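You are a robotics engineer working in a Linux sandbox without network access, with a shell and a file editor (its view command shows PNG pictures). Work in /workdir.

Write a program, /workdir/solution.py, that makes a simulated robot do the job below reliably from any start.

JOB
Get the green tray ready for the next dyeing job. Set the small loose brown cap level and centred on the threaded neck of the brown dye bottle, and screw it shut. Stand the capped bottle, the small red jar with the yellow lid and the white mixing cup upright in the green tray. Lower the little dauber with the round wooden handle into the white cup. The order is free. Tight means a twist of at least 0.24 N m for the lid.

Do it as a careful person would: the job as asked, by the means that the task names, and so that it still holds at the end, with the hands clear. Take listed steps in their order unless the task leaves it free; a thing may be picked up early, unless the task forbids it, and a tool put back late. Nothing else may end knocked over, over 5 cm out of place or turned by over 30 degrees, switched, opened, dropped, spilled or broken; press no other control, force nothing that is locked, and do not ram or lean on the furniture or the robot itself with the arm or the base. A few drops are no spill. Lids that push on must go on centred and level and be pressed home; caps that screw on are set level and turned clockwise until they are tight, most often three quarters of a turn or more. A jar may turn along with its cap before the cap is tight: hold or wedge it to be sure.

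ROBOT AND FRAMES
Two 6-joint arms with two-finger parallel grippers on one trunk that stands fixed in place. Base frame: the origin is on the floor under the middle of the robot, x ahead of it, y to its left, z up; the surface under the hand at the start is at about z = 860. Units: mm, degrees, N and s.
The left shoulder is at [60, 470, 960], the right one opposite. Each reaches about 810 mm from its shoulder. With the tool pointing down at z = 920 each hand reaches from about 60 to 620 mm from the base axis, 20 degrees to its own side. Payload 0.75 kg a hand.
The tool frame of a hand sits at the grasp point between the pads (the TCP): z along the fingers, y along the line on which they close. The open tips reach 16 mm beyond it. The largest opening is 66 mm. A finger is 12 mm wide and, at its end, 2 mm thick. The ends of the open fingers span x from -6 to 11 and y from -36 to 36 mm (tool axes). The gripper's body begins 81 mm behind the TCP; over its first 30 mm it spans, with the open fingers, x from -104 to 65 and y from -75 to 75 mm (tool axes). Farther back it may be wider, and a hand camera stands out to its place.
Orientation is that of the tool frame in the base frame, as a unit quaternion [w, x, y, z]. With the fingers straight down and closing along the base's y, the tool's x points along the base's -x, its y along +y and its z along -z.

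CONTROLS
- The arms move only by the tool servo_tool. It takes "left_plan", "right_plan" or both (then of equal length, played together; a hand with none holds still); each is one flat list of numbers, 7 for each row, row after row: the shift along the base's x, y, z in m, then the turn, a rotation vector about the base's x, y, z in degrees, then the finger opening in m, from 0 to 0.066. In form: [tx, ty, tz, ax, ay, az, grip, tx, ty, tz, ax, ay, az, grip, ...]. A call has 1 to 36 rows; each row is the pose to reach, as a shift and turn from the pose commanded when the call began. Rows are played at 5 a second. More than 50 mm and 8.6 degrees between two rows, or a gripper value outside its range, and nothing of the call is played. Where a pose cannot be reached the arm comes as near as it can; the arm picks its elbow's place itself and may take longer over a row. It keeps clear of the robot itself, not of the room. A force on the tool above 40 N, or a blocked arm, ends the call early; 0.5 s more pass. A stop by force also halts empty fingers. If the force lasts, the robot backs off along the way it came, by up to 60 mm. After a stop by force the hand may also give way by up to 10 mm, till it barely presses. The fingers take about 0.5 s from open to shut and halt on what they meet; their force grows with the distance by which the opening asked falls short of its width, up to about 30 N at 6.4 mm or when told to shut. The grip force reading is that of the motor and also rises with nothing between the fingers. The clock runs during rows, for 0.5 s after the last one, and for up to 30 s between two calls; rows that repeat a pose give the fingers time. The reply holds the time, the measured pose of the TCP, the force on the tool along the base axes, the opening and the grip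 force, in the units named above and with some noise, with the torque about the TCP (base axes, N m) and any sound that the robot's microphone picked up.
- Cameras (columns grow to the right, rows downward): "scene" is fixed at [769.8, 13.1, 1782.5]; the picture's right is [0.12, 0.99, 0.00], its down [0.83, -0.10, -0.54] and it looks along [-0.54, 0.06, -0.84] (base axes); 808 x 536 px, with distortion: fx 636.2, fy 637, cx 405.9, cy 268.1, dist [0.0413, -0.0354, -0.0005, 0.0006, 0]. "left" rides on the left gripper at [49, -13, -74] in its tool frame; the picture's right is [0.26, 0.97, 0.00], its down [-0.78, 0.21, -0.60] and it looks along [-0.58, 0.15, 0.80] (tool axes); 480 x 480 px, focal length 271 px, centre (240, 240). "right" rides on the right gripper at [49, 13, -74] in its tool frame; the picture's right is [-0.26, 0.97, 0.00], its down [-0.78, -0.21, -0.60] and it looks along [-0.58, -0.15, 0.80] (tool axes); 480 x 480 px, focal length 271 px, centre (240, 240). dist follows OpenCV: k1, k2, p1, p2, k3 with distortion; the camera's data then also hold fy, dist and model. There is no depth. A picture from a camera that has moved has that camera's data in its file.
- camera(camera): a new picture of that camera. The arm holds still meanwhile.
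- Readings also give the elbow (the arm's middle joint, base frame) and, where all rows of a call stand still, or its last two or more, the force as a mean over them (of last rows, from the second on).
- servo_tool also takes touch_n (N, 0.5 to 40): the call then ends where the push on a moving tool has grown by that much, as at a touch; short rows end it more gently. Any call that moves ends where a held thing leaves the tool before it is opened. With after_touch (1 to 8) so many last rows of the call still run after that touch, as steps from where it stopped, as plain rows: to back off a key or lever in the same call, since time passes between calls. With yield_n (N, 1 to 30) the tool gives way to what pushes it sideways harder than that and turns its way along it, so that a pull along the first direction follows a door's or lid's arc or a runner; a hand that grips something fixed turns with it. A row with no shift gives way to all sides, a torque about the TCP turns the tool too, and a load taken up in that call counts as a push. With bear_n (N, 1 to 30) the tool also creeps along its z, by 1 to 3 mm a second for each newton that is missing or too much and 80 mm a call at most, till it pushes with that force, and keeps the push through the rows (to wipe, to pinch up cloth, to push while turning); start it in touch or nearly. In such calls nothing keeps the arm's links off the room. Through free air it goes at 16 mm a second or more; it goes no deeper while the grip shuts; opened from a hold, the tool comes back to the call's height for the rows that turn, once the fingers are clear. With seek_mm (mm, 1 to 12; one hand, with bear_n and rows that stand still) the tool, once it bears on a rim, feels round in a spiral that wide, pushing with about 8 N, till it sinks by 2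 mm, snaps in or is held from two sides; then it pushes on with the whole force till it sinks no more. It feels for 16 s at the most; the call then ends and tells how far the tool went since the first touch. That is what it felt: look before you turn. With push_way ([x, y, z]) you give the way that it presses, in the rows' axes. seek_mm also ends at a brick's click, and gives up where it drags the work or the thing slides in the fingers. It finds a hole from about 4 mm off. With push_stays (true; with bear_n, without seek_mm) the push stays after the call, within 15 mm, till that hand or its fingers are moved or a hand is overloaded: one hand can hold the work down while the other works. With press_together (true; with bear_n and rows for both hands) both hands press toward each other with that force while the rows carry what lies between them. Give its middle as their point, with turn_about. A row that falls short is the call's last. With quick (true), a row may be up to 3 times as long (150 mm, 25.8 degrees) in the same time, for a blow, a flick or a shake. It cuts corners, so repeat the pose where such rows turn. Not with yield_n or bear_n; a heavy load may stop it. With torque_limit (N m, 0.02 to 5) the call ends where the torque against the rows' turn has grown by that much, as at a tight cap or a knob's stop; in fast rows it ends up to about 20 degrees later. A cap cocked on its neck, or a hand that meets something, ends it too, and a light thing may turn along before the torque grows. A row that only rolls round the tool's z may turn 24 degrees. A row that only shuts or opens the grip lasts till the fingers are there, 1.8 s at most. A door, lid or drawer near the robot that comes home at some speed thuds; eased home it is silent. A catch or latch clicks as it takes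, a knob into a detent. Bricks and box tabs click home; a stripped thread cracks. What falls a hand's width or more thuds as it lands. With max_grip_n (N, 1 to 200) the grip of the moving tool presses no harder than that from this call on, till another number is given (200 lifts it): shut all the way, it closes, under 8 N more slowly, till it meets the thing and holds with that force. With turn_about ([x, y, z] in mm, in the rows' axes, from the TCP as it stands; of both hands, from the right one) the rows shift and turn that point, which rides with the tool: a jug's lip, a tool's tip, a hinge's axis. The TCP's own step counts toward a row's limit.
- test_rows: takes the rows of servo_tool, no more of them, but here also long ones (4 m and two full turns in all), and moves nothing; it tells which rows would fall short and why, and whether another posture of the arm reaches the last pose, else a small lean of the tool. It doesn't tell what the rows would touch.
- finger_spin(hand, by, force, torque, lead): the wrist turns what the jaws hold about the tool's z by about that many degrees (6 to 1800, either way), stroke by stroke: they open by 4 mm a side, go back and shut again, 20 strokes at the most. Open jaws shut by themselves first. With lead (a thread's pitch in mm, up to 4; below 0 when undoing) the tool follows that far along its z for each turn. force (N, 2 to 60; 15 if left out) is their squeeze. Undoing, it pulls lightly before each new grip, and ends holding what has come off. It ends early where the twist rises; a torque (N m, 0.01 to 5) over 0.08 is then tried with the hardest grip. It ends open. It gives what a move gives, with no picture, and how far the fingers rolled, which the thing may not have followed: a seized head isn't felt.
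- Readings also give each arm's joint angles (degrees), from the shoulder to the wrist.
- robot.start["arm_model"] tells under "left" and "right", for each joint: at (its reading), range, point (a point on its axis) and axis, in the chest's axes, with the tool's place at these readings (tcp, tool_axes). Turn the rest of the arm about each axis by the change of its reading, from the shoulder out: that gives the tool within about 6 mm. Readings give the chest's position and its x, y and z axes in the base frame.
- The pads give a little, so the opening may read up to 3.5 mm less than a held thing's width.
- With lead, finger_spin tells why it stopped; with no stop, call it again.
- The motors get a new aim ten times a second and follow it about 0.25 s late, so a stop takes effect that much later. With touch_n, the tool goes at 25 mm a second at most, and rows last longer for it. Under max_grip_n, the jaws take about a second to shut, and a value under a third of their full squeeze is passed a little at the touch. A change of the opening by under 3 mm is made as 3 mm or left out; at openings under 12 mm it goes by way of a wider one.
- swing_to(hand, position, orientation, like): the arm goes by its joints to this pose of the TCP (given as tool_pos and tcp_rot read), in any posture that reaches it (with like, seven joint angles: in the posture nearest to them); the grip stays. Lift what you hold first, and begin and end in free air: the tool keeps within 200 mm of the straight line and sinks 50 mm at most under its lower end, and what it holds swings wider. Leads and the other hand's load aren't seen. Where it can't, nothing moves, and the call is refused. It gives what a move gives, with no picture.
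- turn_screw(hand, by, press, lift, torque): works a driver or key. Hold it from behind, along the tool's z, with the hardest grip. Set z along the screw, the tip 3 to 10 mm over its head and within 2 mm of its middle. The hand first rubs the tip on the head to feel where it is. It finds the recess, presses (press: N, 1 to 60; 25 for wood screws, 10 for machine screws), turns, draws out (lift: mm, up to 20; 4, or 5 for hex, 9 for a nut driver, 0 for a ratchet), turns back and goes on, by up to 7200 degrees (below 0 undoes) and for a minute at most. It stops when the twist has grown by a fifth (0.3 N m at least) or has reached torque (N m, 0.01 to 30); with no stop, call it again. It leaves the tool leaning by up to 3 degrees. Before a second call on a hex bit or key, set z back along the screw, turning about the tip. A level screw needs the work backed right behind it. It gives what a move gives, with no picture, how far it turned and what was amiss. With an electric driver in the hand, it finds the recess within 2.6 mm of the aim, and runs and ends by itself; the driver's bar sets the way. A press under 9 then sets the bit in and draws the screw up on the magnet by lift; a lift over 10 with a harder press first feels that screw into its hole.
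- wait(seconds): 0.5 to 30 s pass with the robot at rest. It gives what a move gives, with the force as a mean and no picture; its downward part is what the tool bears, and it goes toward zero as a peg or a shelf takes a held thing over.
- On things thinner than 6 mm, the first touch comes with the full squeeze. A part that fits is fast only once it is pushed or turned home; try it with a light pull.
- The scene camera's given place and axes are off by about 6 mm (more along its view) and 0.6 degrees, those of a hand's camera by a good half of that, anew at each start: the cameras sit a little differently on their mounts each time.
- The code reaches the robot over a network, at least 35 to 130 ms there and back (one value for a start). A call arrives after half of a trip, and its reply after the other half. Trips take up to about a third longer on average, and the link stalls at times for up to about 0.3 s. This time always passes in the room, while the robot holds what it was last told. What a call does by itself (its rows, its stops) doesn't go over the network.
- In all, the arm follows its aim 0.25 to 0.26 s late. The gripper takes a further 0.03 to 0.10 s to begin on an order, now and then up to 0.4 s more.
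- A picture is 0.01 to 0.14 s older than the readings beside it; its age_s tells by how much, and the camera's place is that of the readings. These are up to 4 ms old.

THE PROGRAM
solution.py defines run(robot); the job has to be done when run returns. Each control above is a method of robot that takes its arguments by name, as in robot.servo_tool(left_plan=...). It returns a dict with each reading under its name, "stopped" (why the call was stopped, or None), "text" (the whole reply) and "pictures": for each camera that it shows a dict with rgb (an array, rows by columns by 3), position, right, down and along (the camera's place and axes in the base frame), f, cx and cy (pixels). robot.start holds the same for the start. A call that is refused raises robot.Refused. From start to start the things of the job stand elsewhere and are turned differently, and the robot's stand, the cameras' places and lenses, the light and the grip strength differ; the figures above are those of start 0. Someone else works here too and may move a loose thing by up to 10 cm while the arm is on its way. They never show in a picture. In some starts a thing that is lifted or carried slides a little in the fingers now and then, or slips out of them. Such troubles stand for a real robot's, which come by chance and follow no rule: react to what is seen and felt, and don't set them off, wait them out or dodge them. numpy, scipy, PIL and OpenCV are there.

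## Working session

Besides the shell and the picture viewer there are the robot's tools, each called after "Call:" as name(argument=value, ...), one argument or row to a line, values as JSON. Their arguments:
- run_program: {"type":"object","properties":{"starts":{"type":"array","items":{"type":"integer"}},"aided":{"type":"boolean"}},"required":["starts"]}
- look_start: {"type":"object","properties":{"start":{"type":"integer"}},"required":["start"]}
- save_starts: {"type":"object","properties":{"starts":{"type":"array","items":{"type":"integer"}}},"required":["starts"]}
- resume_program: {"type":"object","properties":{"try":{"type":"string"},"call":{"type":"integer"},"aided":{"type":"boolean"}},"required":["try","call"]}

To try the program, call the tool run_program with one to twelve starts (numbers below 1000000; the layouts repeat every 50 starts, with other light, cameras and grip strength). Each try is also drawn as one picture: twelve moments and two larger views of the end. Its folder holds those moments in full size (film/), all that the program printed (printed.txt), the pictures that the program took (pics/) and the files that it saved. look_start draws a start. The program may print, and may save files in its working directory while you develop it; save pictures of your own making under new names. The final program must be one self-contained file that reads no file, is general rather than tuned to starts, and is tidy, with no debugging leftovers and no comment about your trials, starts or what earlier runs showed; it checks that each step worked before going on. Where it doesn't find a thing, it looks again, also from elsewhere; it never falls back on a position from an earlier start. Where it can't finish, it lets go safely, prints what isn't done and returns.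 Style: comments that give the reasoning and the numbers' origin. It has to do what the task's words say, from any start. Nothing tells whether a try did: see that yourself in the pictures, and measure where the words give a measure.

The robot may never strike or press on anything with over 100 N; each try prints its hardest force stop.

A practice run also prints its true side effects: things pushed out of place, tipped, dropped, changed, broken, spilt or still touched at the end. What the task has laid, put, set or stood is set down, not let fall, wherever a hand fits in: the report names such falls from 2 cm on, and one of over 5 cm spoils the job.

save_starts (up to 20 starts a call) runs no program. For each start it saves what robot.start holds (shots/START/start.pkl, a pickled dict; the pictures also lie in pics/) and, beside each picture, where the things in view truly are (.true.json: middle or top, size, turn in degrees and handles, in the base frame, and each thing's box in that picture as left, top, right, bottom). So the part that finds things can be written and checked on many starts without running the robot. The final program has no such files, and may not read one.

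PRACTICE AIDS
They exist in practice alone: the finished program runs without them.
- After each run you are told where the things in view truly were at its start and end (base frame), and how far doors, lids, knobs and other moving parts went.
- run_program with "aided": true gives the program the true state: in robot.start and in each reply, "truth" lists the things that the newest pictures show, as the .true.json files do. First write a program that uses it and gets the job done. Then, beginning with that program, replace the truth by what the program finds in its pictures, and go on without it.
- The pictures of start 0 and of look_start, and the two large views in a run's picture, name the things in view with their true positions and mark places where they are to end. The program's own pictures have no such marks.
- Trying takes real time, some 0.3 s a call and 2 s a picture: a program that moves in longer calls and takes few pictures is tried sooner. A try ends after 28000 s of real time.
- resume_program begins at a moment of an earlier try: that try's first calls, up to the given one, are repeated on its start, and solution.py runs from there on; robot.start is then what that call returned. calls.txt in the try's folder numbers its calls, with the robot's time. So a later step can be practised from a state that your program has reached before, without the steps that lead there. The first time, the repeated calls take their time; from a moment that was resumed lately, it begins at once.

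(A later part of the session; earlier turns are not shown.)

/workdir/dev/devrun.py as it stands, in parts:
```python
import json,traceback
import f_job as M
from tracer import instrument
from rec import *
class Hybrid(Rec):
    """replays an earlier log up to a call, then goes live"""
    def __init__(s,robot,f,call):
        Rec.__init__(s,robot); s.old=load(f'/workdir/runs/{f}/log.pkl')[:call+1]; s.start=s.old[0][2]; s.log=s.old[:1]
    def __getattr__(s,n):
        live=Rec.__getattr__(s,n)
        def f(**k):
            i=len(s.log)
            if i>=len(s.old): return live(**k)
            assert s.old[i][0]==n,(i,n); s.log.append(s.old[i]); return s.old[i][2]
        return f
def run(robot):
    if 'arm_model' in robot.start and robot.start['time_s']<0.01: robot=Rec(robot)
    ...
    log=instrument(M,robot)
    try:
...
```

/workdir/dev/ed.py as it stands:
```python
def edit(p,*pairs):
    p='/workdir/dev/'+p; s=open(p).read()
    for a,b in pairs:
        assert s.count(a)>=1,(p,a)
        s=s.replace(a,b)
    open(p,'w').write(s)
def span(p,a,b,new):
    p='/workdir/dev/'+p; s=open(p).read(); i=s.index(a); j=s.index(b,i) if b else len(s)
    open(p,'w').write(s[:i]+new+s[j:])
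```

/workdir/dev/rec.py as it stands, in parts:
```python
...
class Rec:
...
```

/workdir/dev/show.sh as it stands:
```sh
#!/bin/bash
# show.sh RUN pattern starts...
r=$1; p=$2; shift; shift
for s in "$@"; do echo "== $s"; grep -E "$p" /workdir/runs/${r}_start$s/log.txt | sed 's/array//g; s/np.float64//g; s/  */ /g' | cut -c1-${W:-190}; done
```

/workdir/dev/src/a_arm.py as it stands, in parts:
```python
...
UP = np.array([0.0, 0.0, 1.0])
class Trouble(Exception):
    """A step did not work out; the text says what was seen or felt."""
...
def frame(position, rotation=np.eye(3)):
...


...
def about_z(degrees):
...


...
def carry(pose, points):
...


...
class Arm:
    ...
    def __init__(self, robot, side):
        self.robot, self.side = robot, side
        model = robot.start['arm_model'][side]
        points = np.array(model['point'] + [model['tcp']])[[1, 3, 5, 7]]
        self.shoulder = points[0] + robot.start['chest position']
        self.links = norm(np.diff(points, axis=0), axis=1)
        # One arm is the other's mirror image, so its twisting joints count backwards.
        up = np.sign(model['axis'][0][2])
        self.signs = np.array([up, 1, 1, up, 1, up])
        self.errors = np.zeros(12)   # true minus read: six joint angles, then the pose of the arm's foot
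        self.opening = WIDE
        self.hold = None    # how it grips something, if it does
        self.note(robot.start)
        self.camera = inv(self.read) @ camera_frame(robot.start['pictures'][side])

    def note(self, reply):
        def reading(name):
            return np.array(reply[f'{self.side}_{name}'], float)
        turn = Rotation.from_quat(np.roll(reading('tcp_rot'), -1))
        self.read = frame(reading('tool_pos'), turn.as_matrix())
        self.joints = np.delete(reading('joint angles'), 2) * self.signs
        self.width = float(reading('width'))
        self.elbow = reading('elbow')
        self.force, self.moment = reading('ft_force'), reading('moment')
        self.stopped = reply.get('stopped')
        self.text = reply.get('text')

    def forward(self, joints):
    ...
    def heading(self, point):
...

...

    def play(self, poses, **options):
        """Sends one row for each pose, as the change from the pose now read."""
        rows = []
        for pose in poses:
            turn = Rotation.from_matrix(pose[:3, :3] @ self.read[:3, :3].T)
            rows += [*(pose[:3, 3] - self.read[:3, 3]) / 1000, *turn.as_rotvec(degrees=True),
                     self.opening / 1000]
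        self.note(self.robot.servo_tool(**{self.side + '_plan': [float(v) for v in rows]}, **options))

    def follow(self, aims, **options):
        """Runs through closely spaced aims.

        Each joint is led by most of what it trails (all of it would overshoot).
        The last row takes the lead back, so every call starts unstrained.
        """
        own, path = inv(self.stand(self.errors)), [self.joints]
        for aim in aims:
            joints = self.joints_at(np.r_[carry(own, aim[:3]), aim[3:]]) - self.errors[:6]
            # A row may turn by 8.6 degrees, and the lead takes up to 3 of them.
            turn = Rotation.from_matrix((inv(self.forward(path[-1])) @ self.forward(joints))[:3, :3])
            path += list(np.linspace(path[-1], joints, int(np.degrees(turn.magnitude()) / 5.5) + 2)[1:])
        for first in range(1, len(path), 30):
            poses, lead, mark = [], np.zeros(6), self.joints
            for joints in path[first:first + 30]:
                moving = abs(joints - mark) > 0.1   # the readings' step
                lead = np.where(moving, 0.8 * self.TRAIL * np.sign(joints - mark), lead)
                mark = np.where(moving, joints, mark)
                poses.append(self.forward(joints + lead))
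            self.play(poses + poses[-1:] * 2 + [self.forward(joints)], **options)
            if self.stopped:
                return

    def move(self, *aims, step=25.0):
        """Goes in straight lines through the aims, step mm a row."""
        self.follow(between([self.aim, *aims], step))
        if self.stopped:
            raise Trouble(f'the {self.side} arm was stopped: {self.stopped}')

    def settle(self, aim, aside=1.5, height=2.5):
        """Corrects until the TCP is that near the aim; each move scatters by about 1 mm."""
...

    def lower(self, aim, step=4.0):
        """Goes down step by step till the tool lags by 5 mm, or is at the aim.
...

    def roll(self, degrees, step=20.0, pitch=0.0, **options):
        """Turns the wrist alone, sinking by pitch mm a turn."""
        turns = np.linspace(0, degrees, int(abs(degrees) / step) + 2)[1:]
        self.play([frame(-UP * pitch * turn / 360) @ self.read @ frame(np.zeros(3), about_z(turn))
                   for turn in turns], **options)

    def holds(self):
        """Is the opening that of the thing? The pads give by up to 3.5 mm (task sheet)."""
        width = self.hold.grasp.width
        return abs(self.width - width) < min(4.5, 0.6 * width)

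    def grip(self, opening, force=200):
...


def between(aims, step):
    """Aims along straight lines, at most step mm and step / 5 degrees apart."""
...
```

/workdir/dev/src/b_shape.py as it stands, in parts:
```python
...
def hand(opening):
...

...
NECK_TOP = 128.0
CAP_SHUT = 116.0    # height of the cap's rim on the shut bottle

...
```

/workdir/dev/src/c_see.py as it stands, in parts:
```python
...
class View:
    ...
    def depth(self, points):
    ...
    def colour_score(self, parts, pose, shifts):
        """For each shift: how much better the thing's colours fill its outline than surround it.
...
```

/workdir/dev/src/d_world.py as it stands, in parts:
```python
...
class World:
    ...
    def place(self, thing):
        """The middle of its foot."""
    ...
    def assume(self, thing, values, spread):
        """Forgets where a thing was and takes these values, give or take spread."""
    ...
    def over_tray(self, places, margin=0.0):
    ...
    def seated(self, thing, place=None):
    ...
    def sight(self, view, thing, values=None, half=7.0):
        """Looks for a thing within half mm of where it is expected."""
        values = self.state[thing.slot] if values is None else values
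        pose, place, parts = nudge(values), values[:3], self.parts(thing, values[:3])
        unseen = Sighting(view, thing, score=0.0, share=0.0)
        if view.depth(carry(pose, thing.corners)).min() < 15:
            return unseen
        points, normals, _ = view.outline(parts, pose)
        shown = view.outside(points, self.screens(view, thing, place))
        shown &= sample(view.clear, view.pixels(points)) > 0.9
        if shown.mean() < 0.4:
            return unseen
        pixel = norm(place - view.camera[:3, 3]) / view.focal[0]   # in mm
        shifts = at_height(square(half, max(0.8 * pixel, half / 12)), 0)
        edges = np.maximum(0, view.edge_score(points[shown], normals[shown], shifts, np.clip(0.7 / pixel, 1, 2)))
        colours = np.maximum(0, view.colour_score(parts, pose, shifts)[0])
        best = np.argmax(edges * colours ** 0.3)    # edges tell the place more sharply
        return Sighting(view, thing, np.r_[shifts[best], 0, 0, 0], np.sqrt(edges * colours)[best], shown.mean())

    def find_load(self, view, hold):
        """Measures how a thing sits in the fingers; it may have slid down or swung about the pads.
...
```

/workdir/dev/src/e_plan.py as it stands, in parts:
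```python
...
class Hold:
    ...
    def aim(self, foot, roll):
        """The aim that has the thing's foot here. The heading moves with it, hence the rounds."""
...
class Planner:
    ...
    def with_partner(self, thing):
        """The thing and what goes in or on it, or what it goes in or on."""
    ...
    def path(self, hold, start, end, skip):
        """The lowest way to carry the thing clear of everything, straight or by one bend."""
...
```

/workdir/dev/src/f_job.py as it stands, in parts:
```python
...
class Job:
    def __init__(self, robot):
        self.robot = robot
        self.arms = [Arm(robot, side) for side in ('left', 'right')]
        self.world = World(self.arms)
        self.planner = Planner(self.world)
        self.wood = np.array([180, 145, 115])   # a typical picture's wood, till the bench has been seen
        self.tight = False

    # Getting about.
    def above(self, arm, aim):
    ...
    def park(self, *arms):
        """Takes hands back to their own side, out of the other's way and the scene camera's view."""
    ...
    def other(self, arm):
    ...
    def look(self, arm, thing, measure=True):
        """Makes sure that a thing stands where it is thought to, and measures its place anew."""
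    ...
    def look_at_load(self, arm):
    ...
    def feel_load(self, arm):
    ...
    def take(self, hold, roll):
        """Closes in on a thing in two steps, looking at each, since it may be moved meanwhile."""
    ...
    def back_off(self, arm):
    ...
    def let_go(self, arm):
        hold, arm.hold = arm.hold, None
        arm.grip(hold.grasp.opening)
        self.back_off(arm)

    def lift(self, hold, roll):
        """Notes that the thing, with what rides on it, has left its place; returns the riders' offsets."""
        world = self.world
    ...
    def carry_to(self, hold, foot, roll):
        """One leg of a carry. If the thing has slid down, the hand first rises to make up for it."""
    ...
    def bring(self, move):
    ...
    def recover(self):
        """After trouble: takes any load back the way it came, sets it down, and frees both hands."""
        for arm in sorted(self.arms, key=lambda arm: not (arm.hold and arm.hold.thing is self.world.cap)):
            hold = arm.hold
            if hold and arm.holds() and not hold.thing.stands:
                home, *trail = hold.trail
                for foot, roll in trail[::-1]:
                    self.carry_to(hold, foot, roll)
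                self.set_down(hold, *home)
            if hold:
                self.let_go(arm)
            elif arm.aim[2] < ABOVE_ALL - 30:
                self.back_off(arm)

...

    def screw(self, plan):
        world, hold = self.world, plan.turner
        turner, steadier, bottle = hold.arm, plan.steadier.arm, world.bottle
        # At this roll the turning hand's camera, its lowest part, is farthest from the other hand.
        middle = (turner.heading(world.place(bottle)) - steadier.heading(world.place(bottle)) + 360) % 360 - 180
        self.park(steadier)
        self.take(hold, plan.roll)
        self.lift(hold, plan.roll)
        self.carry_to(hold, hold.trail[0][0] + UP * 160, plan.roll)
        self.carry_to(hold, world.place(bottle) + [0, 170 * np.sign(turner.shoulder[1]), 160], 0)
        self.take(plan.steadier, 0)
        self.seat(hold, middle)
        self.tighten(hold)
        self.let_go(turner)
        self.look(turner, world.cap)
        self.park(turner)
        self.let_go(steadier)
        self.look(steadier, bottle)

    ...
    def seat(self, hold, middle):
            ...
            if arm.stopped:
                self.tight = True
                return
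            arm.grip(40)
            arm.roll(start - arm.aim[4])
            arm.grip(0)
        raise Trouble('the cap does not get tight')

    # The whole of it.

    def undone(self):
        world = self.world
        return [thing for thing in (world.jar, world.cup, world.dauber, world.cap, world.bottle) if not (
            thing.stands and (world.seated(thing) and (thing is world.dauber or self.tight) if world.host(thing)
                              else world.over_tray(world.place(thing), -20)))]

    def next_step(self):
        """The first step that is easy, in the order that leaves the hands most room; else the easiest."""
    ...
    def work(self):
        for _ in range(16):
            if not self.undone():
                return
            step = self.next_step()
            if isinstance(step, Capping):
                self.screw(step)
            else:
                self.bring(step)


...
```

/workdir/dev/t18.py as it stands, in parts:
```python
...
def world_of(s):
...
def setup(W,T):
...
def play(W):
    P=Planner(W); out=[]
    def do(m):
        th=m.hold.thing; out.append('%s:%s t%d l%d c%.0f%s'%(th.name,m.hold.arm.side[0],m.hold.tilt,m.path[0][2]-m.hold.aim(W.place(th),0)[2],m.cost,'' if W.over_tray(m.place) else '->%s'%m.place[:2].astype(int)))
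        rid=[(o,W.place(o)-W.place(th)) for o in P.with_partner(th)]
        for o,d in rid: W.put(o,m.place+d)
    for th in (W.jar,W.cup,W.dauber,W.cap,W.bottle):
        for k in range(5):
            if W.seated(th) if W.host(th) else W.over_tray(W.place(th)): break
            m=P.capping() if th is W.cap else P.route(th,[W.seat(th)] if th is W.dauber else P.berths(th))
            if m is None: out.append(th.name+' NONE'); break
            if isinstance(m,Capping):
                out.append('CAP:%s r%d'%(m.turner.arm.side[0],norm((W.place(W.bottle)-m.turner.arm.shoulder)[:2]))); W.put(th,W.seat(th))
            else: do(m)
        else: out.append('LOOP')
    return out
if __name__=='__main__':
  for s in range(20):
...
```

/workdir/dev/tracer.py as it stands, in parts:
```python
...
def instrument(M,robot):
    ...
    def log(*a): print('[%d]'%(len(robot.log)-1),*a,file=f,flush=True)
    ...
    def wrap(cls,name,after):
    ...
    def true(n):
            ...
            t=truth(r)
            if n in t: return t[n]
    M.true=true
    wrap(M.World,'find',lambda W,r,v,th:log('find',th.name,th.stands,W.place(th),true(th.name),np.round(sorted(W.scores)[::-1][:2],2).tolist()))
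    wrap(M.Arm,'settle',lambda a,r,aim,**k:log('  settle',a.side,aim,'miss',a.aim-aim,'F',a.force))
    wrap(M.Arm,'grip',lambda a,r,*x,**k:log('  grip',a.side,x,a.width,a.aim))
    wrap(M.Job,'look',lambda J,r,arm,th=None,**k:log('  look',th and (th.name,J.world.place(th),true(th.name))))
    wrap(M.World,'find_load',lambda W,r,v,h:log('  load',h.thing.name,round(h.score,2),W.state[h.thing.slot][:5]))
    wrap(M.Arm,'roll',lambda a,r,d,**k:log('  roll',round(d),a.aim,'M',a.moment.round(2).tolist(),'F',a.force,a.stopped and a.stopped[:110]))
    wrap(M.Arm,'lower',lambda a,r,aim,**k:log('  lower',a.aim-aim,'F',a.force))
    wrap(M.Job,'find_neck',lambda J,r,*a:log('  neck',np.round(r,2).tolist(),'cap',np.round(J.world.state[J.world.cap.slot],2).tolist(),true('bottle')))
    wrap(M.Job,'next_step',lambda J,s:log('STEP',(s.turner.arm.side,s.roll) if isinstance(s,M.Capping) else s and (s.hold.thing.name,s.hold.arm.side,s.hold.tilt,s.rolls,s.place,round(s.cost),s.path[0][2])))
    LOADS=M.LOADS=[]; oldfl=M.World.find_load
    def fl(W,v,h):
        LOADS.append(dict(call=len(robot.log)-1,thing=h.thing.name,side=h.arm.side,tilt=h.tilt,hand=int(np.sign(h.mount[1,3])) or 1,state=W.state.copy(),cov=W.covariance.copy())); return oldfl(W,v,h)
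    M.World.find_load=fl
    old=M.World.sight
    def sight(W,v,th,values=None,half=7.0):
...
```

```bash
cd /workdir/dev; cat > t19.py <<'E'
from t18 import *
import f_job as M
def job_of(W):
    J=M.Job.__new__(M.Job); J.world=W; J.arms=W.arms; J.planner=Planner(W); J.tight=False; return J
def play(W):
    J=job_of(W); P=J.planner; out=[]
    for k in range(16):
        if not J.undone(): return out
        try: m=J.next_step()
        except Trouble as t: return out+['FAIL %s'%[x.name for x in J.undone()]]
        if isinstance(m,Capping):
            if W.seated(W.cap): J.tight=True
            else: out.append('CAP:%s r%d'%(m.turner.arm.side[0],norm((W.place(W.bottle)-m.turner.arm.shoulder)[:2]))); W.put(W.cap,W.seat(W.cap))
        else:
            th=m.hold.thing; out.append('%s:%s t%d l%d c%.0f%s'%(th.name[:3],m.hold.arm.side[0],m.hold.tilt,m.path[0][2]-m.hold.aim(W.place(th),0)[2],m.cost,'' if W.over_tray(m.place) else '>%d,%d'%tuple(m.place[:2])))
            for o,d in [(o,W.place(o)-W.place(th)) for o in P.with_partner(th)]: W.put(o,m.place+d)
    return out+['LOOP']
if __name__=='__main__':
  for s in range(20):
    W,T=world_of(s)
    if len(T)<6: print(s,'missing',T.keys()); continue
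    setup(W,T); t=time.time(); print(s,' '.join('%s%d,%d'%(k[:3],*T[k][:2]) for k in('tray','jar','cup','dauber','bottle','cap'))); print('    ','|'.join(play(W)),'%.0fs'%(time.time()-t))
E
python3 t19.py
```

```text
0 tra405,-159 jar382,179 cup264,-266 dau293,-118 bot355,27 cap260,-59
     jar:l t0 l27 c3>250,20|jar:r t18 l45 c5|cup:r t0 l45 c2|dau:r t0 l100 c5|bot:r t24 l42 c4>270,-180|CAP:r r358|bot:r t12 l45 c3 3s
1 tra405,-152 jar507,176 cup281,-352 dau244,-115 bot264,148 cap260,-52
     jar:l t36 l45 c10|cup:r t0 l45 c2|dau:r t0 l100 c5|CAP:l r381|bot:l t6 l12 c1>250,0|bot:r t0 l81 c6 3s
2 tra405,-143 jar517,77 cup270,-202 dau259,-113 bot349,99 cap260,-43
     jar:l t30 l51 c13|cup:r t0 l45 c2|dau:r t0 l100 c5|bot:r t36 l42 c7>250,-160|CAP:r r363|bot:r t0 l81 c5 3s
3 tra455,-64 jar559,311 cup286,-217 dau288,-23 bot438,264 cap310,36
     jar:l t0 l42 c4>300,120|jar:r t36 l45 c8|cup:r t6 l45 c3|dau:r t6 l100 c6|bot:l t0 l12 c1>340,180|CAP:l r403|bot:l t30 l45 c5 3s
4 tra405,-179 jar451,31 cup276,-271 dau232,-170 bot288,0 cap260,-79
     jar:r t30 l45 c11|cup:r t0 l45 c2|dau:r t0 l100 c5|bot:r t12 l42 c3>250,-200|CAP:r r330|bot:r t6 l45 c3 2s
5 tra505,-37 jar444,291 cup350,-210 dau340,3 bot364,177 cap360,63
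     jar:l t36 l45 c9|cup:r t24 l45 c4|dau:r t24 l100 c7|CAP:l r422|bot:l t48 l45 c14 2s
6 tra405,-184 jar417,145 cup275,-259 dau294,-182 bot413,-13 cap260,-84
     jar:l t0 l12 c1>250,0|jar:r t0 l45 c3|cup:r t0 l45 c2|dau:r t0 l100 c5|bot:r t24 l42 c4>270,-200|CAP:r r342|bot:r t6 l45 c3 2s
7 tra455,-48 jar370,237 cup429,-241 dau300,-25 bot310,148 cap310,52
     jar:l t30 l45 c8|cup:r t12 l45 c3|dau:r t12 l100 c6|CAP:l r407|bot:l t36 l45 c9 2s
8 tra455,-261 jar549,86 cup304,-330 dau303,-234 bot421,54 cap310,-161
     jar:l t30 l48 c14>300,0|jar:r t12 l45 c3|cup:r t0 l45 c2|dau:r t0 l100 c5|bot:l t18 l12 c2>320,140|cap:r t6 l12 c1>300,0|CAP:l r420|bot:r t42 l45 c11 3s
9 tra405,-226 jar344,73 cup238,-404 dau218,-274 bot346,-21 cap260,-126
     jar:l t24 l12 c3>250,0|jar:r t36 l45 c7|cup:r t0 l45 c2|dau:r t0 l100 c5|bot:r t12 l42 c3>250,-240|CAP:r r298|bot:r t0 l45 c2 2s
10 tra455,-91 jar538,269 cup385,-308 dau321,-62 bot283,152 cap310,9
     jar:l t36 l45 c8|cup:r t0 l45 c3|dau:r t6 l100 c6|CAP:l r388|bot:l t48 l45 c19 2s
11 tra405,-244 jar579,-13 cup410,-428 dau241,-207 bot334,-63 cap260,-144
     jar:l t60 l12 c11>250,0|jar:r t0 l93 c6|cup:r t0 l45 c2|dau:r t0 l100 c5|bot:r t0 l42 c2>250,-240|CAP:r r298|bot:r t0 l45 c2 2s
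12 tra455,-119 jar553,118 cup316,-301 dau338,-141 bot456,174 cap310,-19
     cup:r t0 l45 c2|dau:r t0 l100 c5|bot:l t42 l42 c8>320,-140|jar:l t42 l45 c10|CAP:r r420|bot:r t12 l81 c13 5s
13 tra405,-70 jar357,224 cup254,-187 dau300,-58 bot265,151 cap260,30
     jar:l t24 l51 c7|cup:r t0 l45 c2|dau:r t0 l100 c5|CAP:l r379|bot:l t36 l81 c9 3s
14 tra455,-28 jar552,336 cup357,-218 dau289,-99 bot395,198 cap310,72
     jar:l t36 l51 c8|cup:r t12 l45 c4|dau:r t18 l100 c6|bot:l t0 l12 c1>300,200|CAP:l r361|bot:l t24 l45 c4 2s
15 tra405,-94 jar515,268 cup288,-306 dau256,-89 bot292,204 cap260,6
     jar:l t24 l45 c7|cup:r t0 l45 c2|dau:r t0 l100 c5|CAP:l r352|bot:l t42 l81 c17 3s
16 tra405,-269 jar459,-31 cup355,-481 dau253,-281 bot299,-16 cap260,-169
     jar:r t30 l45 c5|cup:r t0 l45 c2|dau:r t0 l100 c5|bot:r t6 l12 c1>250,-60|CAP:r r451|bot:r t0 l45 c2 2s
17 tra432,50 jar600,343 cup357,-148 dau302,25 bot379,241 cap287,150
     jar:l t18 l51 c5|cup:r t24 l45 c4|dau:r t24 l100 c7|bot:l t0 l12 c1>277,240|CAP:l r316|bot:l t6 l45 c3 2s
18 tra405,-218 jar448,16 cup306,-435 dau294,-192 bot352,30 cap260,-118
     cup:r t0 l45 c2|dau:r t0 l100 c5|bot:r t24 l42 c4>250,-240|jar:r t30 l45 c14|CAP:r r298|bot:r t0 l81 c5 6s
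19 tra405,-208 jar379,177 cup361,-431 dau249,-169 bot438,25 cap260,-108
     cup:r t0 l45 c2|dau:r t0 l100 c5|bot:r t36 l42 c5>250,-220|jar:l t54 l45 c13|CAP:r r314|bot:r t0 l81 c5 2s
```

```bash
cd /workdir/dev; cat > /tmp/e.py <<'E'
from ed import *
edit('src/a_arm.py',
("""        self.note(robot.start)
""","""        self.note(robot.start)
        self.sent = self.read[:3, :3]   # the orientation last commanded
"""),
("""        self.stopped = reply.get('stopped')
        self.text = reply.get('text')
""","""        self.stopped = reply.get('stopped')
        self.short = 'out of reach' in reply.get('text', '')
"""))
span('src/a_arm.py','    def play(','    def follow(','''    def play(self, poses, **options):
        """Sends one row for each pose, as the change from the pose now read.

        The command leads the reading by what the arm sags. That lead is kept
        upright in the room: were it to roll with the tool, the hand would wobble.
        """
        rows, lead = [], self.sent @ self.read[:3, :3].T
        for pose in poses:
            turn = Rotation.from_matrix(lead @ pose[:3, :3] @ self.sent.T)
            rows += [*(pose[:3, 3] - self.read[:3, 3]) / 1000, *turn.as_rotvec(degrees=True),
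                     self.opening / 1000]
        try:
            self.note(self.robot.servo_tool(**{self.side + '_plan': [float(v) for v in rows]}, **options))
        except self.robot.Refused as refusal:
            raise Trouble(f'the {self.side} arm refused a move: {refusal}') from None
        self.sent = self.read[:3, :3] if self.stopped or self.short else lead @ poses[-1][:3, :3]

''')
edit('src/a_arm.py',
("""            if self.stopped:
                return

    def move""","""            if self.stopped or self.short:
                return

    def move"""),
("""        self.follow(between([self.aim, *aims], step))
        if self.stopped:
            raise Trouble(f'the {self.side} arm was stopped: {self.stopped}')
""","""        for aim in aims:
            # A straight wrist may balk at a row; smaller ones get it across.
            for pace in (step, step / 2, step / 4):
                self.follow(between([self.aim, aim], pace))
                if self.stopped or not self.short:
                    break
            if self.stopped or self.short:
                raise Trouble(f'the {self.side} arm did not arrive: {self.stopped or "out of reach"}')
"""))
span('src/a_arm.py','    def roll(','    def holds(','''    def twist(self, degrees, pitch=0.0, **options):
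        """Turns the wrist alone, sinking by pitch mm a turn; returns how far it got.

        At 6 degrees a row a stop on torque overshoots by only a tenth of a N m or two.
        """
        start, turns = self.joints[5], np.linspace(0, degrees, int(abs(degrees) / 6) + 2)[1:]
        self.play([frame(-UP * pitch * turn / 360) @ self.read @ frame(np.zeros(3), about_z(turn))
                   for turn in turns], **options)
        return self.joints[5] - start

''')
edit('src/f_job.py',
("        self.tight = False\n","        self.turned, self.tight = 0.0, False    # how far the cap has been screwed on\n"),
("""            if isinstance(step, Capping):
                self.screw(step)
            else:
                self.bring(step)
""","""            if isinstance(step, Move):
                self.bring(step)
            elif self.world.seated(self.world.cap):
                self.screw(step)
            else:
                self.seat(step)
"""))
span('src/f_job.py','    def screw(','    # The whole of it.','''    def seat(self, plan):
        """Sets the cap on the neck and lets go, so that it drops level before it is turned."""
        world, hold, arm = self.world, plan.turner, plan.turner.arm
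        self.park(self.other(arm))
        self.take(hold, plan.roll)
        self.lift(hold, plan.roll)
        self.carry_to(hold, hold.trail[0][0] + UP * (NECK_TOP + 35), plan.roll)
        for _ in range(5):
            aim = hold.aim(self.find_neck(hold), 0)
            arm.move(aim + [0, 0, 12, 0, 0], step=12)
            arm.settle(aim + [0, 0, 4, 0, 0], aside=0.5, height=1.5)
            arm.lower(aim - [0, 0, 14, 0, 0], step=3)
            if arm.aim[2] < aim[2] - 6:     # it meets the thread 9 mm down
                self.turned = 0.0
                world.put(world.cap, np.r_[carry(arm.pose, hold.foot)[:2], world.seat(world.cap)[2]])
                self.let_go(arm)
                self.look(arm, world.cap)
                return
            arm.move(aim + [0, 0, 12, 0, 0], step=6)
        raise Trouble('the cap does not go onto the neck')

    def find_neck(self, hold):
        """Measures the neck and the cap in the same pictures, from three sides, so most errors cancel."""
        world, arm, views = self.world, hold.arm, []
        for roll in (90, -90, 0):
            self.carry_to(hold, world.place(world.bottle) + UP * (NECK_TOP + 60), roll)
            views.append(self.look_at_load(arm))
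        sightings = [world.sight(view, world.bottle) for view in views]
        if max(sighting.score for sighting in sightings) < SURE - 0.05:
            raise Trouble('the bottle is not seen under the cap')
        shift = np.average([sighting.shift for sighting in sightings], 0, [sighting.score for sighting in sightings])
        world.assume(world.neck, np.r_[world.place(world.bottle), 0, 0, 0] + shift, [3, 3, 1.5, 0, 0, 0])
        world.fit([Sighting(view, world.neck) for view in views], (4, 3, 2, 1.5))
        return world.place(world.neck) + UP * NECK_TOP

    def screw(self, plan):
        """One hand holds the bottle from the side while the other turns the cap from above."""
        world, turner, steadier = self.world, plan.turner.arm, plan.steadier.arm
        # At this roll the turning hand's camera, its lowest part, is farthest from the other hand.
        place = world.place(world.bottle)
        middle = (turner.heading(place) - steadier.heading(place) + 360) % 360 - 180
        self.park(turner)
        self.take(plan.steadier, 0)
        self.take(plan.turner, middle - 90)
        self.tighten(turner)
        self.let_go(turner)
        self.look(turner, world.cap)
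        self.park(turner)
        self.let_go(steadier)
        self.look(steadier, world.bottle)

    def tighten(self, arm):
        """Half turns, till the twist has grown by 0.35 N m: that leaves a margin over the 0.24 asked."""
        for _ in range(5):
            stroke = arm.twist(180, PITCH, torque_limit=0.35)
            self.turned += stroke
            if arm.stopped:
                self.tight = 'torque' in arm.stopped and self.turned > 180
                if self.tight:
                    return
                raise Trouble('the cap jams')
            arm.grip(40)
            arm.twist(-stroke)
            arm.grip(0)
            self.feel_load(arm)
        raise Trouble('the cap does not get tight')

''')
edit('src/f_job.py',("""        for arm in sorted(self.arms, key=lambda arm: not (arm.hold and arm.hold.thing is self.world.cap)):
            hold = arm.hold
""","""        # The upper hand leaves first: the lower one could not rise past it.
        for arm in sorted(self.arms, key=lambda arm: -arm.aim[2]):
            hold = arm.hold
"""),("""                self.back_off(arm)

    # The cap.""","""                self.back_off(arm)
            self.park(arm)

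    # The cap."""))
edit('src/b_shape.py',("CAP_SHUT = 116.0 ","PITCH = 4.0         # of the thread, mm a turn\nCAP_SHUT = 116.0 "))
edit('tracer.py',("wrap(M.Arm,'roll',lambda a,r,d,**k:log('  roll',round(d),a.aim,","wrap(M.Arm,'twist',lambda a,r,d,*x,**k:log('  roll',round(r),a.aim,true('cap'),"),("a.stopped and a.stopped[:110]","a.stopped and a.stopped[:50]"))
E
python3 /tmp/e.py 2>&1 || PYTHONPATH=. python3 /tmp/e.py; grep -n "def twist" src/a_arm.py
```

```text
Traceback (most recent call last):
  File "/tmp/e.py", line 1, in <module>
    from ed import *
ModuleNotFoundError: No module named 'ed'
233:    def twist(self, degrees, pitch=0.0, **options):
```

```bash
cd /workdir/dev; cat > /tmp/e.py <<'E'
from ed import *
edit('src/d_world.py',
("""        if view.depth(carry(pose, thing.corners)).min() < 15:
            return unseen
""","""        way = view.camera[:3, 3] - place
        if view.depth(carry(pose, thing.corners)).min() < 15 or parts is KNOB and way[2] - 70 < 0.8 * norm(way[:2]):
            return unseen   # behind the camera, or behind the cup's rim
"""),
("""        pixel = norm(place - view.camera[:3, 3]) / view.focal[0]   # in mm
""","""        pixel = norm(way) / view.focal[0]   # in mm
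"""),
("""        colours = np.maximum(0, view.colour_score(parts, pose, shifts)[0])
""","""        colours = np.maximum(0, view.colour_score(parts, pose, shifts)[0])
        if view.camera[2, 3] < BENCH + 110:
            # From low down the room is the backdrop, not the bench: colours tell nothing.
            colours[:] = 0.3
"""))
E
PYTHONPATH=. python3 /tmp/e.py; python3 -c "
import sys; sys.path.insert(0,'src'); import f_job"; cat ../solution.py
```

```text
import sys; sys.path.insert(0,'/workdir/dev'); sys.path.insert(0,'/workdir/dev/src')
from devrun import run
```

Call:
run_program(
  starts=[5,9,1,2],
  aided=true,
)

```text
start 5: the program ran to its end; ended at 666 s after 336 calls; force stops 0; side effects: none; picture: runs/017_start5/film.png
truly, at the start (base frame, mm): leather dye bottle middle [364.0, 177.0, 924.0], turned -110.0 degrees; finished work tray top [505.0, -37.0, 863.0], turned 90.0 degrees; shoe cream jar middle [444.0, 291.0, 890.0], turned -3.0 degrees; mixing cup middle [350.0, -210.0, 898.0], turned -146.0 degrees; polish dauber middle [340.0, 3.0, 895.0], turned 29.0 degrees; lid middle [360.0, 63.0, 868.0], turned 90.0 degrees; finished work tray middle [505.0, -37.0, 872.0], turned 90.0 degrees; polish tin middle [620.0, -107.0, 872.0], turned -61.0 degrees
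truly, at the end (base frame, mm): leather dye bottle middle [506.0, 45.0, 928.0], turned -108.0 degrees; finished work tray top [505.0, -37.0, 863.0], turned 90.0 degrees; shoe cream jar middle [510.0, 164.0, 890.0], turned -6.0 degrees; mixing cup middle [502.0, -119.0, 902.0], turned -146.0 degrees; polish dauber middle [502.0, -120.0, 903.0], turned 13.0 degrees
truly, parts that move: polish drawer slides from 0 (shut) to 336 (open) mm: 0 at the start, 0 to 0 on the way, 0 at the end; dye drawer slides from 0 (shut) to 336 (open) mm: 0 at the start, 0 to 0 on the way, 0 at the end; brush drawer slides from 0 (shut) to 336 (open) mm: 0 at the start, 0 to 0 on the way, 0 at the end; sealer timer dial turns from 0 (shut) to 180 (open) degrees: 0 at the start, 0 to 0 on the way, 0 at the end; foil stamper switch turns from 0 (shut) to 70 (open) degrees: 0 at the start, 0 to 0 on the way, 0 at the end
the jar is not seen where it should be
no hand has room to go on
no hand has room to go on
no hand has room to go on
undone: ['jar']

start 9: the program ran to its end; ended at 751 s after 394 calls; force stops 0; side effects: none; picture: runs/017_start9/film.png
truly, at the start (base frame, mm): leather dye bottle middle [346.0, -21.0, 924.0], turned -147.0 degrees; finished work tray top [405.0, -226.0, 863.0], turned 90.0 degrees; shoe cream jar middle [344.0, 73.0, 890.0], turned 163.0 degrees; mixing cup middle [238.0, -404.0, 898.0], turned -39.0 degrees; polish dauber middle [218.0, -274.0, 895.0], turned 11.0 degrees; finished work tray middle [405.0, -226.0, 872.0], turned 90.0 degrees; lid middle [260.0, -126.0, 868.0], turned 90.0 degrees; dusty shoe middle [551.0, 620.0, 902.0], turned -86.0 degrees; polish tin middle [520.0, -381.0, 872.0], turned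 -25.0 degrees; polish tin middle [520.0, -296.0, 872.0], turned -61.0 degrees
truly, at the end (base frame, mm): leather dye bottle middle [405.0, -222.0, 928.0], turned -142.0 degrees; finished work tray top [405.0, -226.0, 863.0], turned 90.0 degrees; shoe cream jar middle [406.0, -144.0, 894.0], turned 157.0 degrees; mixing cup middle [404.0, -299.0, 902.0], turned -44.0 degrees; polish dauber middle [405.0, -298.0, 903.0], turned -13.0 degrees; lid middle [405.0, -222.0, 988.0], turned -125.0 degrees; polish tin middle [520.0, -381.0, 872.0], turned -25.0 degrees; finished work tray middle [405.0, -226.0, 872.0], turned 90.0 degrees; polish tin middle [520.0, -296.0, 872.0], turned -61.0 degrees
truly, parts that move: brush drawer slides from 0 (shut) to 336 (open) mm: 0 at the start, 0 to 0 on the way, 0 at the end; sealer timer dial turns from 0 (shut) to 180 (open) degrees: 0 at the start, 0 to 0 on the way, 0 at the end; heel tip drawer slides from 0 (shut) to 336 (open) mm: 0 at the start, 0 to 0 on the way, 0 at the end; dye drawer slides from 0 (shut) to 336 (open) mm: 0 at the start, 0 to 0 on the way, 0 at the end; polish drawer slides from 0 (shut) to 336 (open) mm: 0 at the start, 0 to 0 on the way, 0 at the end
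the jar is not seen where it should be
undone: []

start 1: the program ran to its end; ended at 599 s after 334 calls; force stops 0; side effects: none; picture: runs/017_start1/film.png
truly, at the start (base frame, mm): leather dye bottle middle [264.0, 148.0, 924.0], turned -73.0 degrees; finished work tray top [405.0, -152.0, 863.0], turned 90.0 degrees; shoe cream jar middle [507.0, 176.0, 890.0], turned -56.0 degrees; mixing cup middle [281.0, -352.0, 898.0], turned -135.0 degrees; polish dauber middle [244.0, -115.0, 895.0], turned 128.0 degrees; finished work tray middle [405.0, -152.0, 872.0], turned 90.0 degrees; polish tin middle [520.0, -307.0, 872.0], turned -25.0 degrees; polish tin middle [520.0, -222.0, 872.0], turned -61.0 degrees; lid middle [260.0, -52.0, 868.0], turned 90.0 degrees; dusty shoe middle [551.0, 620.0, 902.0], turned -86.0 degrees
truly, at the end (base frame, mm): leather dye bottle middle [404.0, -151.0, 928.0], turned -74.0 degrees; finished work tray top [405.0, -152.0, 863.0], turned 90.0 degrees; shoe cream jar middle [405.0, -69.0, 894.0], turned -84.0 degrees; mixing cup middle [405.0, -228.0, 902.0], turned -122.0 degrees; polish dauber middle [405.0, -226.0, 903.0], turned 101.0 degrees; lid middle [404.0, -151.0, 988.0], turned -164.0 degrees; polish tin middle [520.0, -307.0, 872.0], turned -25.0 degrees; dusty shoe middle [551.0, 620.0, 902.0], turned -86.0 degrees; polish tin middle [520.0, -222.0, 872.0], turned -61.0 degrees; finished work tray middle [405.0, -152.0, 872.0], turned 90.0 degrees
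truly, parts that move: brush drawer slides from 0 (shut) to 336 (open) mm: 0 at the start, 0 to 0 on the way, 0 at the end; polish drawer slides from 0 (shut) to 336 (open) mm: 0 at the start, 0 to 0 on the way, 0 at the end; sealer timer dial turns from 0 (shut) to 180 (open) degrees: 0 at the start, 0 to 0 on the way, 0 at the end; foil stamper switch turns from 0 (shut) to 70 (open) degrees: 0 at the start, 0 to 0 on the way, 0 at the end; foil stamper ram slides from 0 (shut) to 40 (open) mm: 0 at the start, 0 to 0 on the way, 0 at the end; sealer arm turns from 0 (shut) to 38 (open) degrees: -0 at the start, -0 to -0 on the way, -0 at the end; dye drawer slides from 0 (shut) to 336 (open) mm: 0 at the start, 0 to 0 on the way, 0 at the end
the jar is not seen where it should be
undone: []

start 2: the program ran to its end; ended at 586 s after 308 calls; force stops 0; side effects: none; picture: runs/017_start2/film.png
truly, at the start (base frame, mm): leather dye bottle middle [349.0, 99.0, 924.0], turned -65.0 degrees; finished work tray top [405.0, -143.0, 863.0], turned 90.0 degrees; shoe cream jar middle [517.0, 77.0, 890.0], turned 58.0 degrees; mixing cup middle [270.0, -202.0, 898.0], turned 75.0 degrees; polish dauber middle [259.0, -113.0, 895.0], turned -55.0 degrees; lid middle [260.0, -43.0, 868.0], turned 90.0 degrees; finished work tray middle [405.0, -143.0, 872.0], turned 90.0 degrees; polish tin middle [520.0, -213.0, 872.0], turned -61.0 degrees; open polish tin middle [530.0, -13.0, 867.0], turned -90.0 degrees; polish tin middle [520.0, -298.0, 872.0], turned -25.0 degrees; polish drawer middle [385.0, 116.0, 740.0], slid to 0.0 (shut 0.0, open 336.0); brush drawer middle [385.0, -353.0, 740.0], slid to 0.0 (shut 0.0, open 336.0)
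truly, at the end (base frame, mm): leather dye bottle middle [404.0, -141.0, 928.0], turned -55.0 degrees; shoe cream jar middle [405.0, -62.0, 894.0], turned 45.0 degrees; mixing cup middle [402.0, -216.0, 902.0], turned 63.0 degrees; polish dauber middle [402.0, -216.0, 903.0], turned -78.0 degrees; lid middle [404.0, -141.0, 988.0], turned 178.0 degrees; polish tin middle [520.0, -298.0, 872.0], turned -25.0 degrees; polish tin middle [520.0, -213.0, 872.0], turned -61.0 degrees; finished work tray middle [405.0, -143.0, 872.0], turned 90.0 degrees
truly, parts that move: polish drawer slides from 0 (shut) to 336 (open) mm: 0 at the start, 0 to 0 on the way, 0 at the end; brush drawer slides from 0 (shut) to 336 (open) mm: 0 at the start, 0 to 0 on the way, 0 at the end; sealer timer dial turns from 0 (shut) to 180 (open) degrees: 0 at the start, 0 to 0 on the way, 0 at the end; sealer arm turns from 0 (shut) to 38 (open) degrees: -0 at the start, -0 to -0 on the way, -0 at the end; buckle drawer slides from 0 (shut) to 336 (open) mm: 0 at the start, 0 to 0 on the way, 0 at the end; dye drawer slides from 0 (shut) to 336 (open) mm: 0 at the start, 0 to 0 on the way, 0 at the end
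the left arm did not arrive: out of reach
undone: []
```

```bash
cd /workdir/dev; W=200 ./show.sh 017 'STEP|TROUBLE in (look|move|check|feel|tigh|seat)|neck|roll' 5 9 1 2 | sed 's/, ([0-9.]*))$//'; grep -E 'lower' ../runs/017_start*/log.txt | cut -c9-90 | awk '{print}' | head -0
```

```text
== 5
[33] STEP ('jar', 'left', 36, (0, 0), ([506.4, 40.1, 863. ]), 9
[37] TROUBLE in look the jar is not seen where it should be
[69] STEP ('jar', 'left', 12, (0, 0), ([510., 160., 860.]), 6
[97] STEP ('cup', 'right', 24, (0, 0), ([ 506.5, -115.9, 863. ]), 4
[130] STEP ('dauber', 'right', 24, (0, 0), ([ 507.6, -117.9, 870. ]), 7
[164] STEP ('left', 30)
[188] neck [366.46, 173.98, 986.51] cap [0.08, 0.18, -0.67, -0.01, 1.11, 0.0] [364. 177. 924.]
[203] STEP ('left', -90)
[230] roll 179 [361.3 168.7 994.1 -1.5 160.8] [359. 172. 986.] M [-0.19, -0.25, 0.07] F [-6.5 8.6 0. ] None
[232] roll -177 [363.4 166.2 989.2 -0.1 -16.9] [359. 172. 985.] M [0.01, 0.05, -0.04] F [ 8.8 -9.1 1.1] None
[234] roll 83 [359.7 168.5 990.2 -1.3 65.9] [357. 174. 986.] M [0.0, -0.18, -0.2] F [-2.3 2.7 -0.3] stopped in row 16 (left hand): the torque grew by 
[245] STEP ('bottle', 'left', 36, (0, 0), ([507.7, 41.4, 863. ]), 6
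== 9
[33] STEP ('jar', 'left', 18, (0, 0), ([275., 40., 860.]), 2
[40] TROUBLE in look the jar is not seen where it should be
[72] STEP ('cup', 'right', 0, (0, 0), ([ 407.8, -304.8, 863. ]), 2
[107] STEP ('dauber', 'right', 0, (0, 0), ([ 406.9, -302.9, 870. ]), 5
[139] STEP ('bottle', 'right', 12, (0, 0), ([ 275., -240., 860.]), 3
[172] STEP ('jar', 'right', 18, (0, 0), ([ 408.8, -149.2, 863. ]), 10
[206] STEP ('right', 45)
[226] neck [276.33, -238.17, 986.3] cap [-0.9, 0.05, -2.95, -0.42, 2.69, -0.0] [ 272. -236. 924.]
[248] neck [276.24, -238.29, 986.48] cap [-1.34, 0.18, -2.81, -0.9, 3.7, 0.0] [ 273. -236. 924.]
[266] neck [276.48, -238.0, 986.19] cap [-1.28, 0.21, -2.92, -1.0, 1.6, 0.0] [ 273. -236. 924.]
[281] neck [276.7, -238.08, 986.01] cap [-1.67, 0.26, -2.75, -1.23, 4.04, 0.0] [ 273. -236. 924.]
[300] neck [276.6, -237.97, 986.21] cap [-1.64, 0.33, -2.94, -1.52, 3.94, 0.0] [ 273. -236. 924.]
[319] STEP ('right', -15)
[342] roll 179 [ 277.1 -240.9 993. 1. 29.1] [ 272. -238. 985.] M [-0.48, 0.25, 0.04] F [9.8 7.1 6.4] None
[344] roll -179 [ 274.8 -242.6 993.8 0.1 -149.1] [ 272. -238. 985.] M [0.11, -0.02, -0.02] F [-4.9 -6.7 -3.2] None
[346] roll 85 [ 273.9 -239.5 993.9 0.6 -63.3] [ 270. -238. 984.] M [0.01, 0.16, -0.12] F [1.9 2.1 0.1] stopped in row 16 (right hand): the torque grew by
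[357] STEP ('bottle', 'right', 0, (0, -30), ([ 408.4, -227.3, 863. ]), 5
== 1
[33] STEP ('jar', 'left', 36, (0, 0), ([406.8, -73.4, 863. ]), 10
[40] TROUBLE in look the jar is not seen where it should be
[72] STEP ('jar', 'left', 36, (0, 0), ([406.5, -73.2, 863. ]), 10
[108] STEP ('cup', 'right', 0, (0, 0), ([ 405.2, -229.1, 863. ]), 2
[142] STEP ('dauber', 'right', 0, (0, 0), ([ 405.2, -227.9, 870. ]), 5
[173] STEP ('left', 0)
[197] neck [267.84, 147.11, 985.89] cap [-0.98, 0.25, -1.69, -0.14, 1.04, -0.0] [264. 148. 924.]
[218] STEP ('left', 0)
[241] roll 180 [266.3 148.4 993.9 -0.6 140.7] [263. 150. 986.] M [-0.53, -0.3, 0.1] F [-4. 7.5 -0.2] None
[243] roll -180 [266.6 148.5 990.9 -0.3 -38.4] [262. 150. 985.] M [-0.33, -0.33, -0.07] F [ 0. 0. -4.1] None
[245] roll 86 [266.3 148.5 991.1 -0.2 47.3] [263. 150. 985.] M [-0.07, -0.17, -0.33] F [0.4 2.5 0.2] stopped in row 16 (left hand): the torque grew by 
[256] STEP ('bottle', 'left', 6, (0, 0), ([275., 0., 860.]), 2
[291] STEP ('bottle', 'right', 0, (0, -30), ([ 406.1, -151.1, 863. ]), 7
== 2
[33] STEP ('jar', 'left', 30, (0, 0), ([401.9, -62.7, 863. ]), 12
[65] STEP ('cup', 'right', 0, (0, 0), ([ 402.2, -218.8, 863. ]), 2
[95] STEP ('dauber', 'right', 0, (0, 0), ([ 401. , -215.4, 870. ]), 5
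[128] STEP ('bottle', 'right', 36, (0, 0), ([ 265., -160., 860.]), 7
[162] STEP ('right', -15)
[183] neck [265.71, -159.53, 986.16] cap [2.18, -0.15, -2.88, -0.15, 0.06, 0.0] [ 267. -160. 924.]
[196] STEP ('right', 0)
[233] STEP ('right', 0)
[255] roll 179 [ 265.8 -159.7 993.1 1.8 37.9] [ 266. -161. 985.] M [-0.49, 0.04, 0.06] F [ 6.9 12.1 7.3] None
[257] roll -179 [ 263.6 -161.3 997.1 0.3 -140.5] [ 266. -161. 985.] M [-0.17, 0.06, -0.01] F [-4.8 -6.8 -0.9] None
[259] roll 85 [ 264.4 -158.9 996.2 1. -55.2] [ 266. -162. 984.] M [-0.36, 0.13, -0.3] F [-0.3 2.5 2.2] stopped in row 16 (right hand): the torque grew by
[270] STEP ('bottle', 'right', 0, (0, -30), ([ 402.8, -139.8, 863. ]), 5
```

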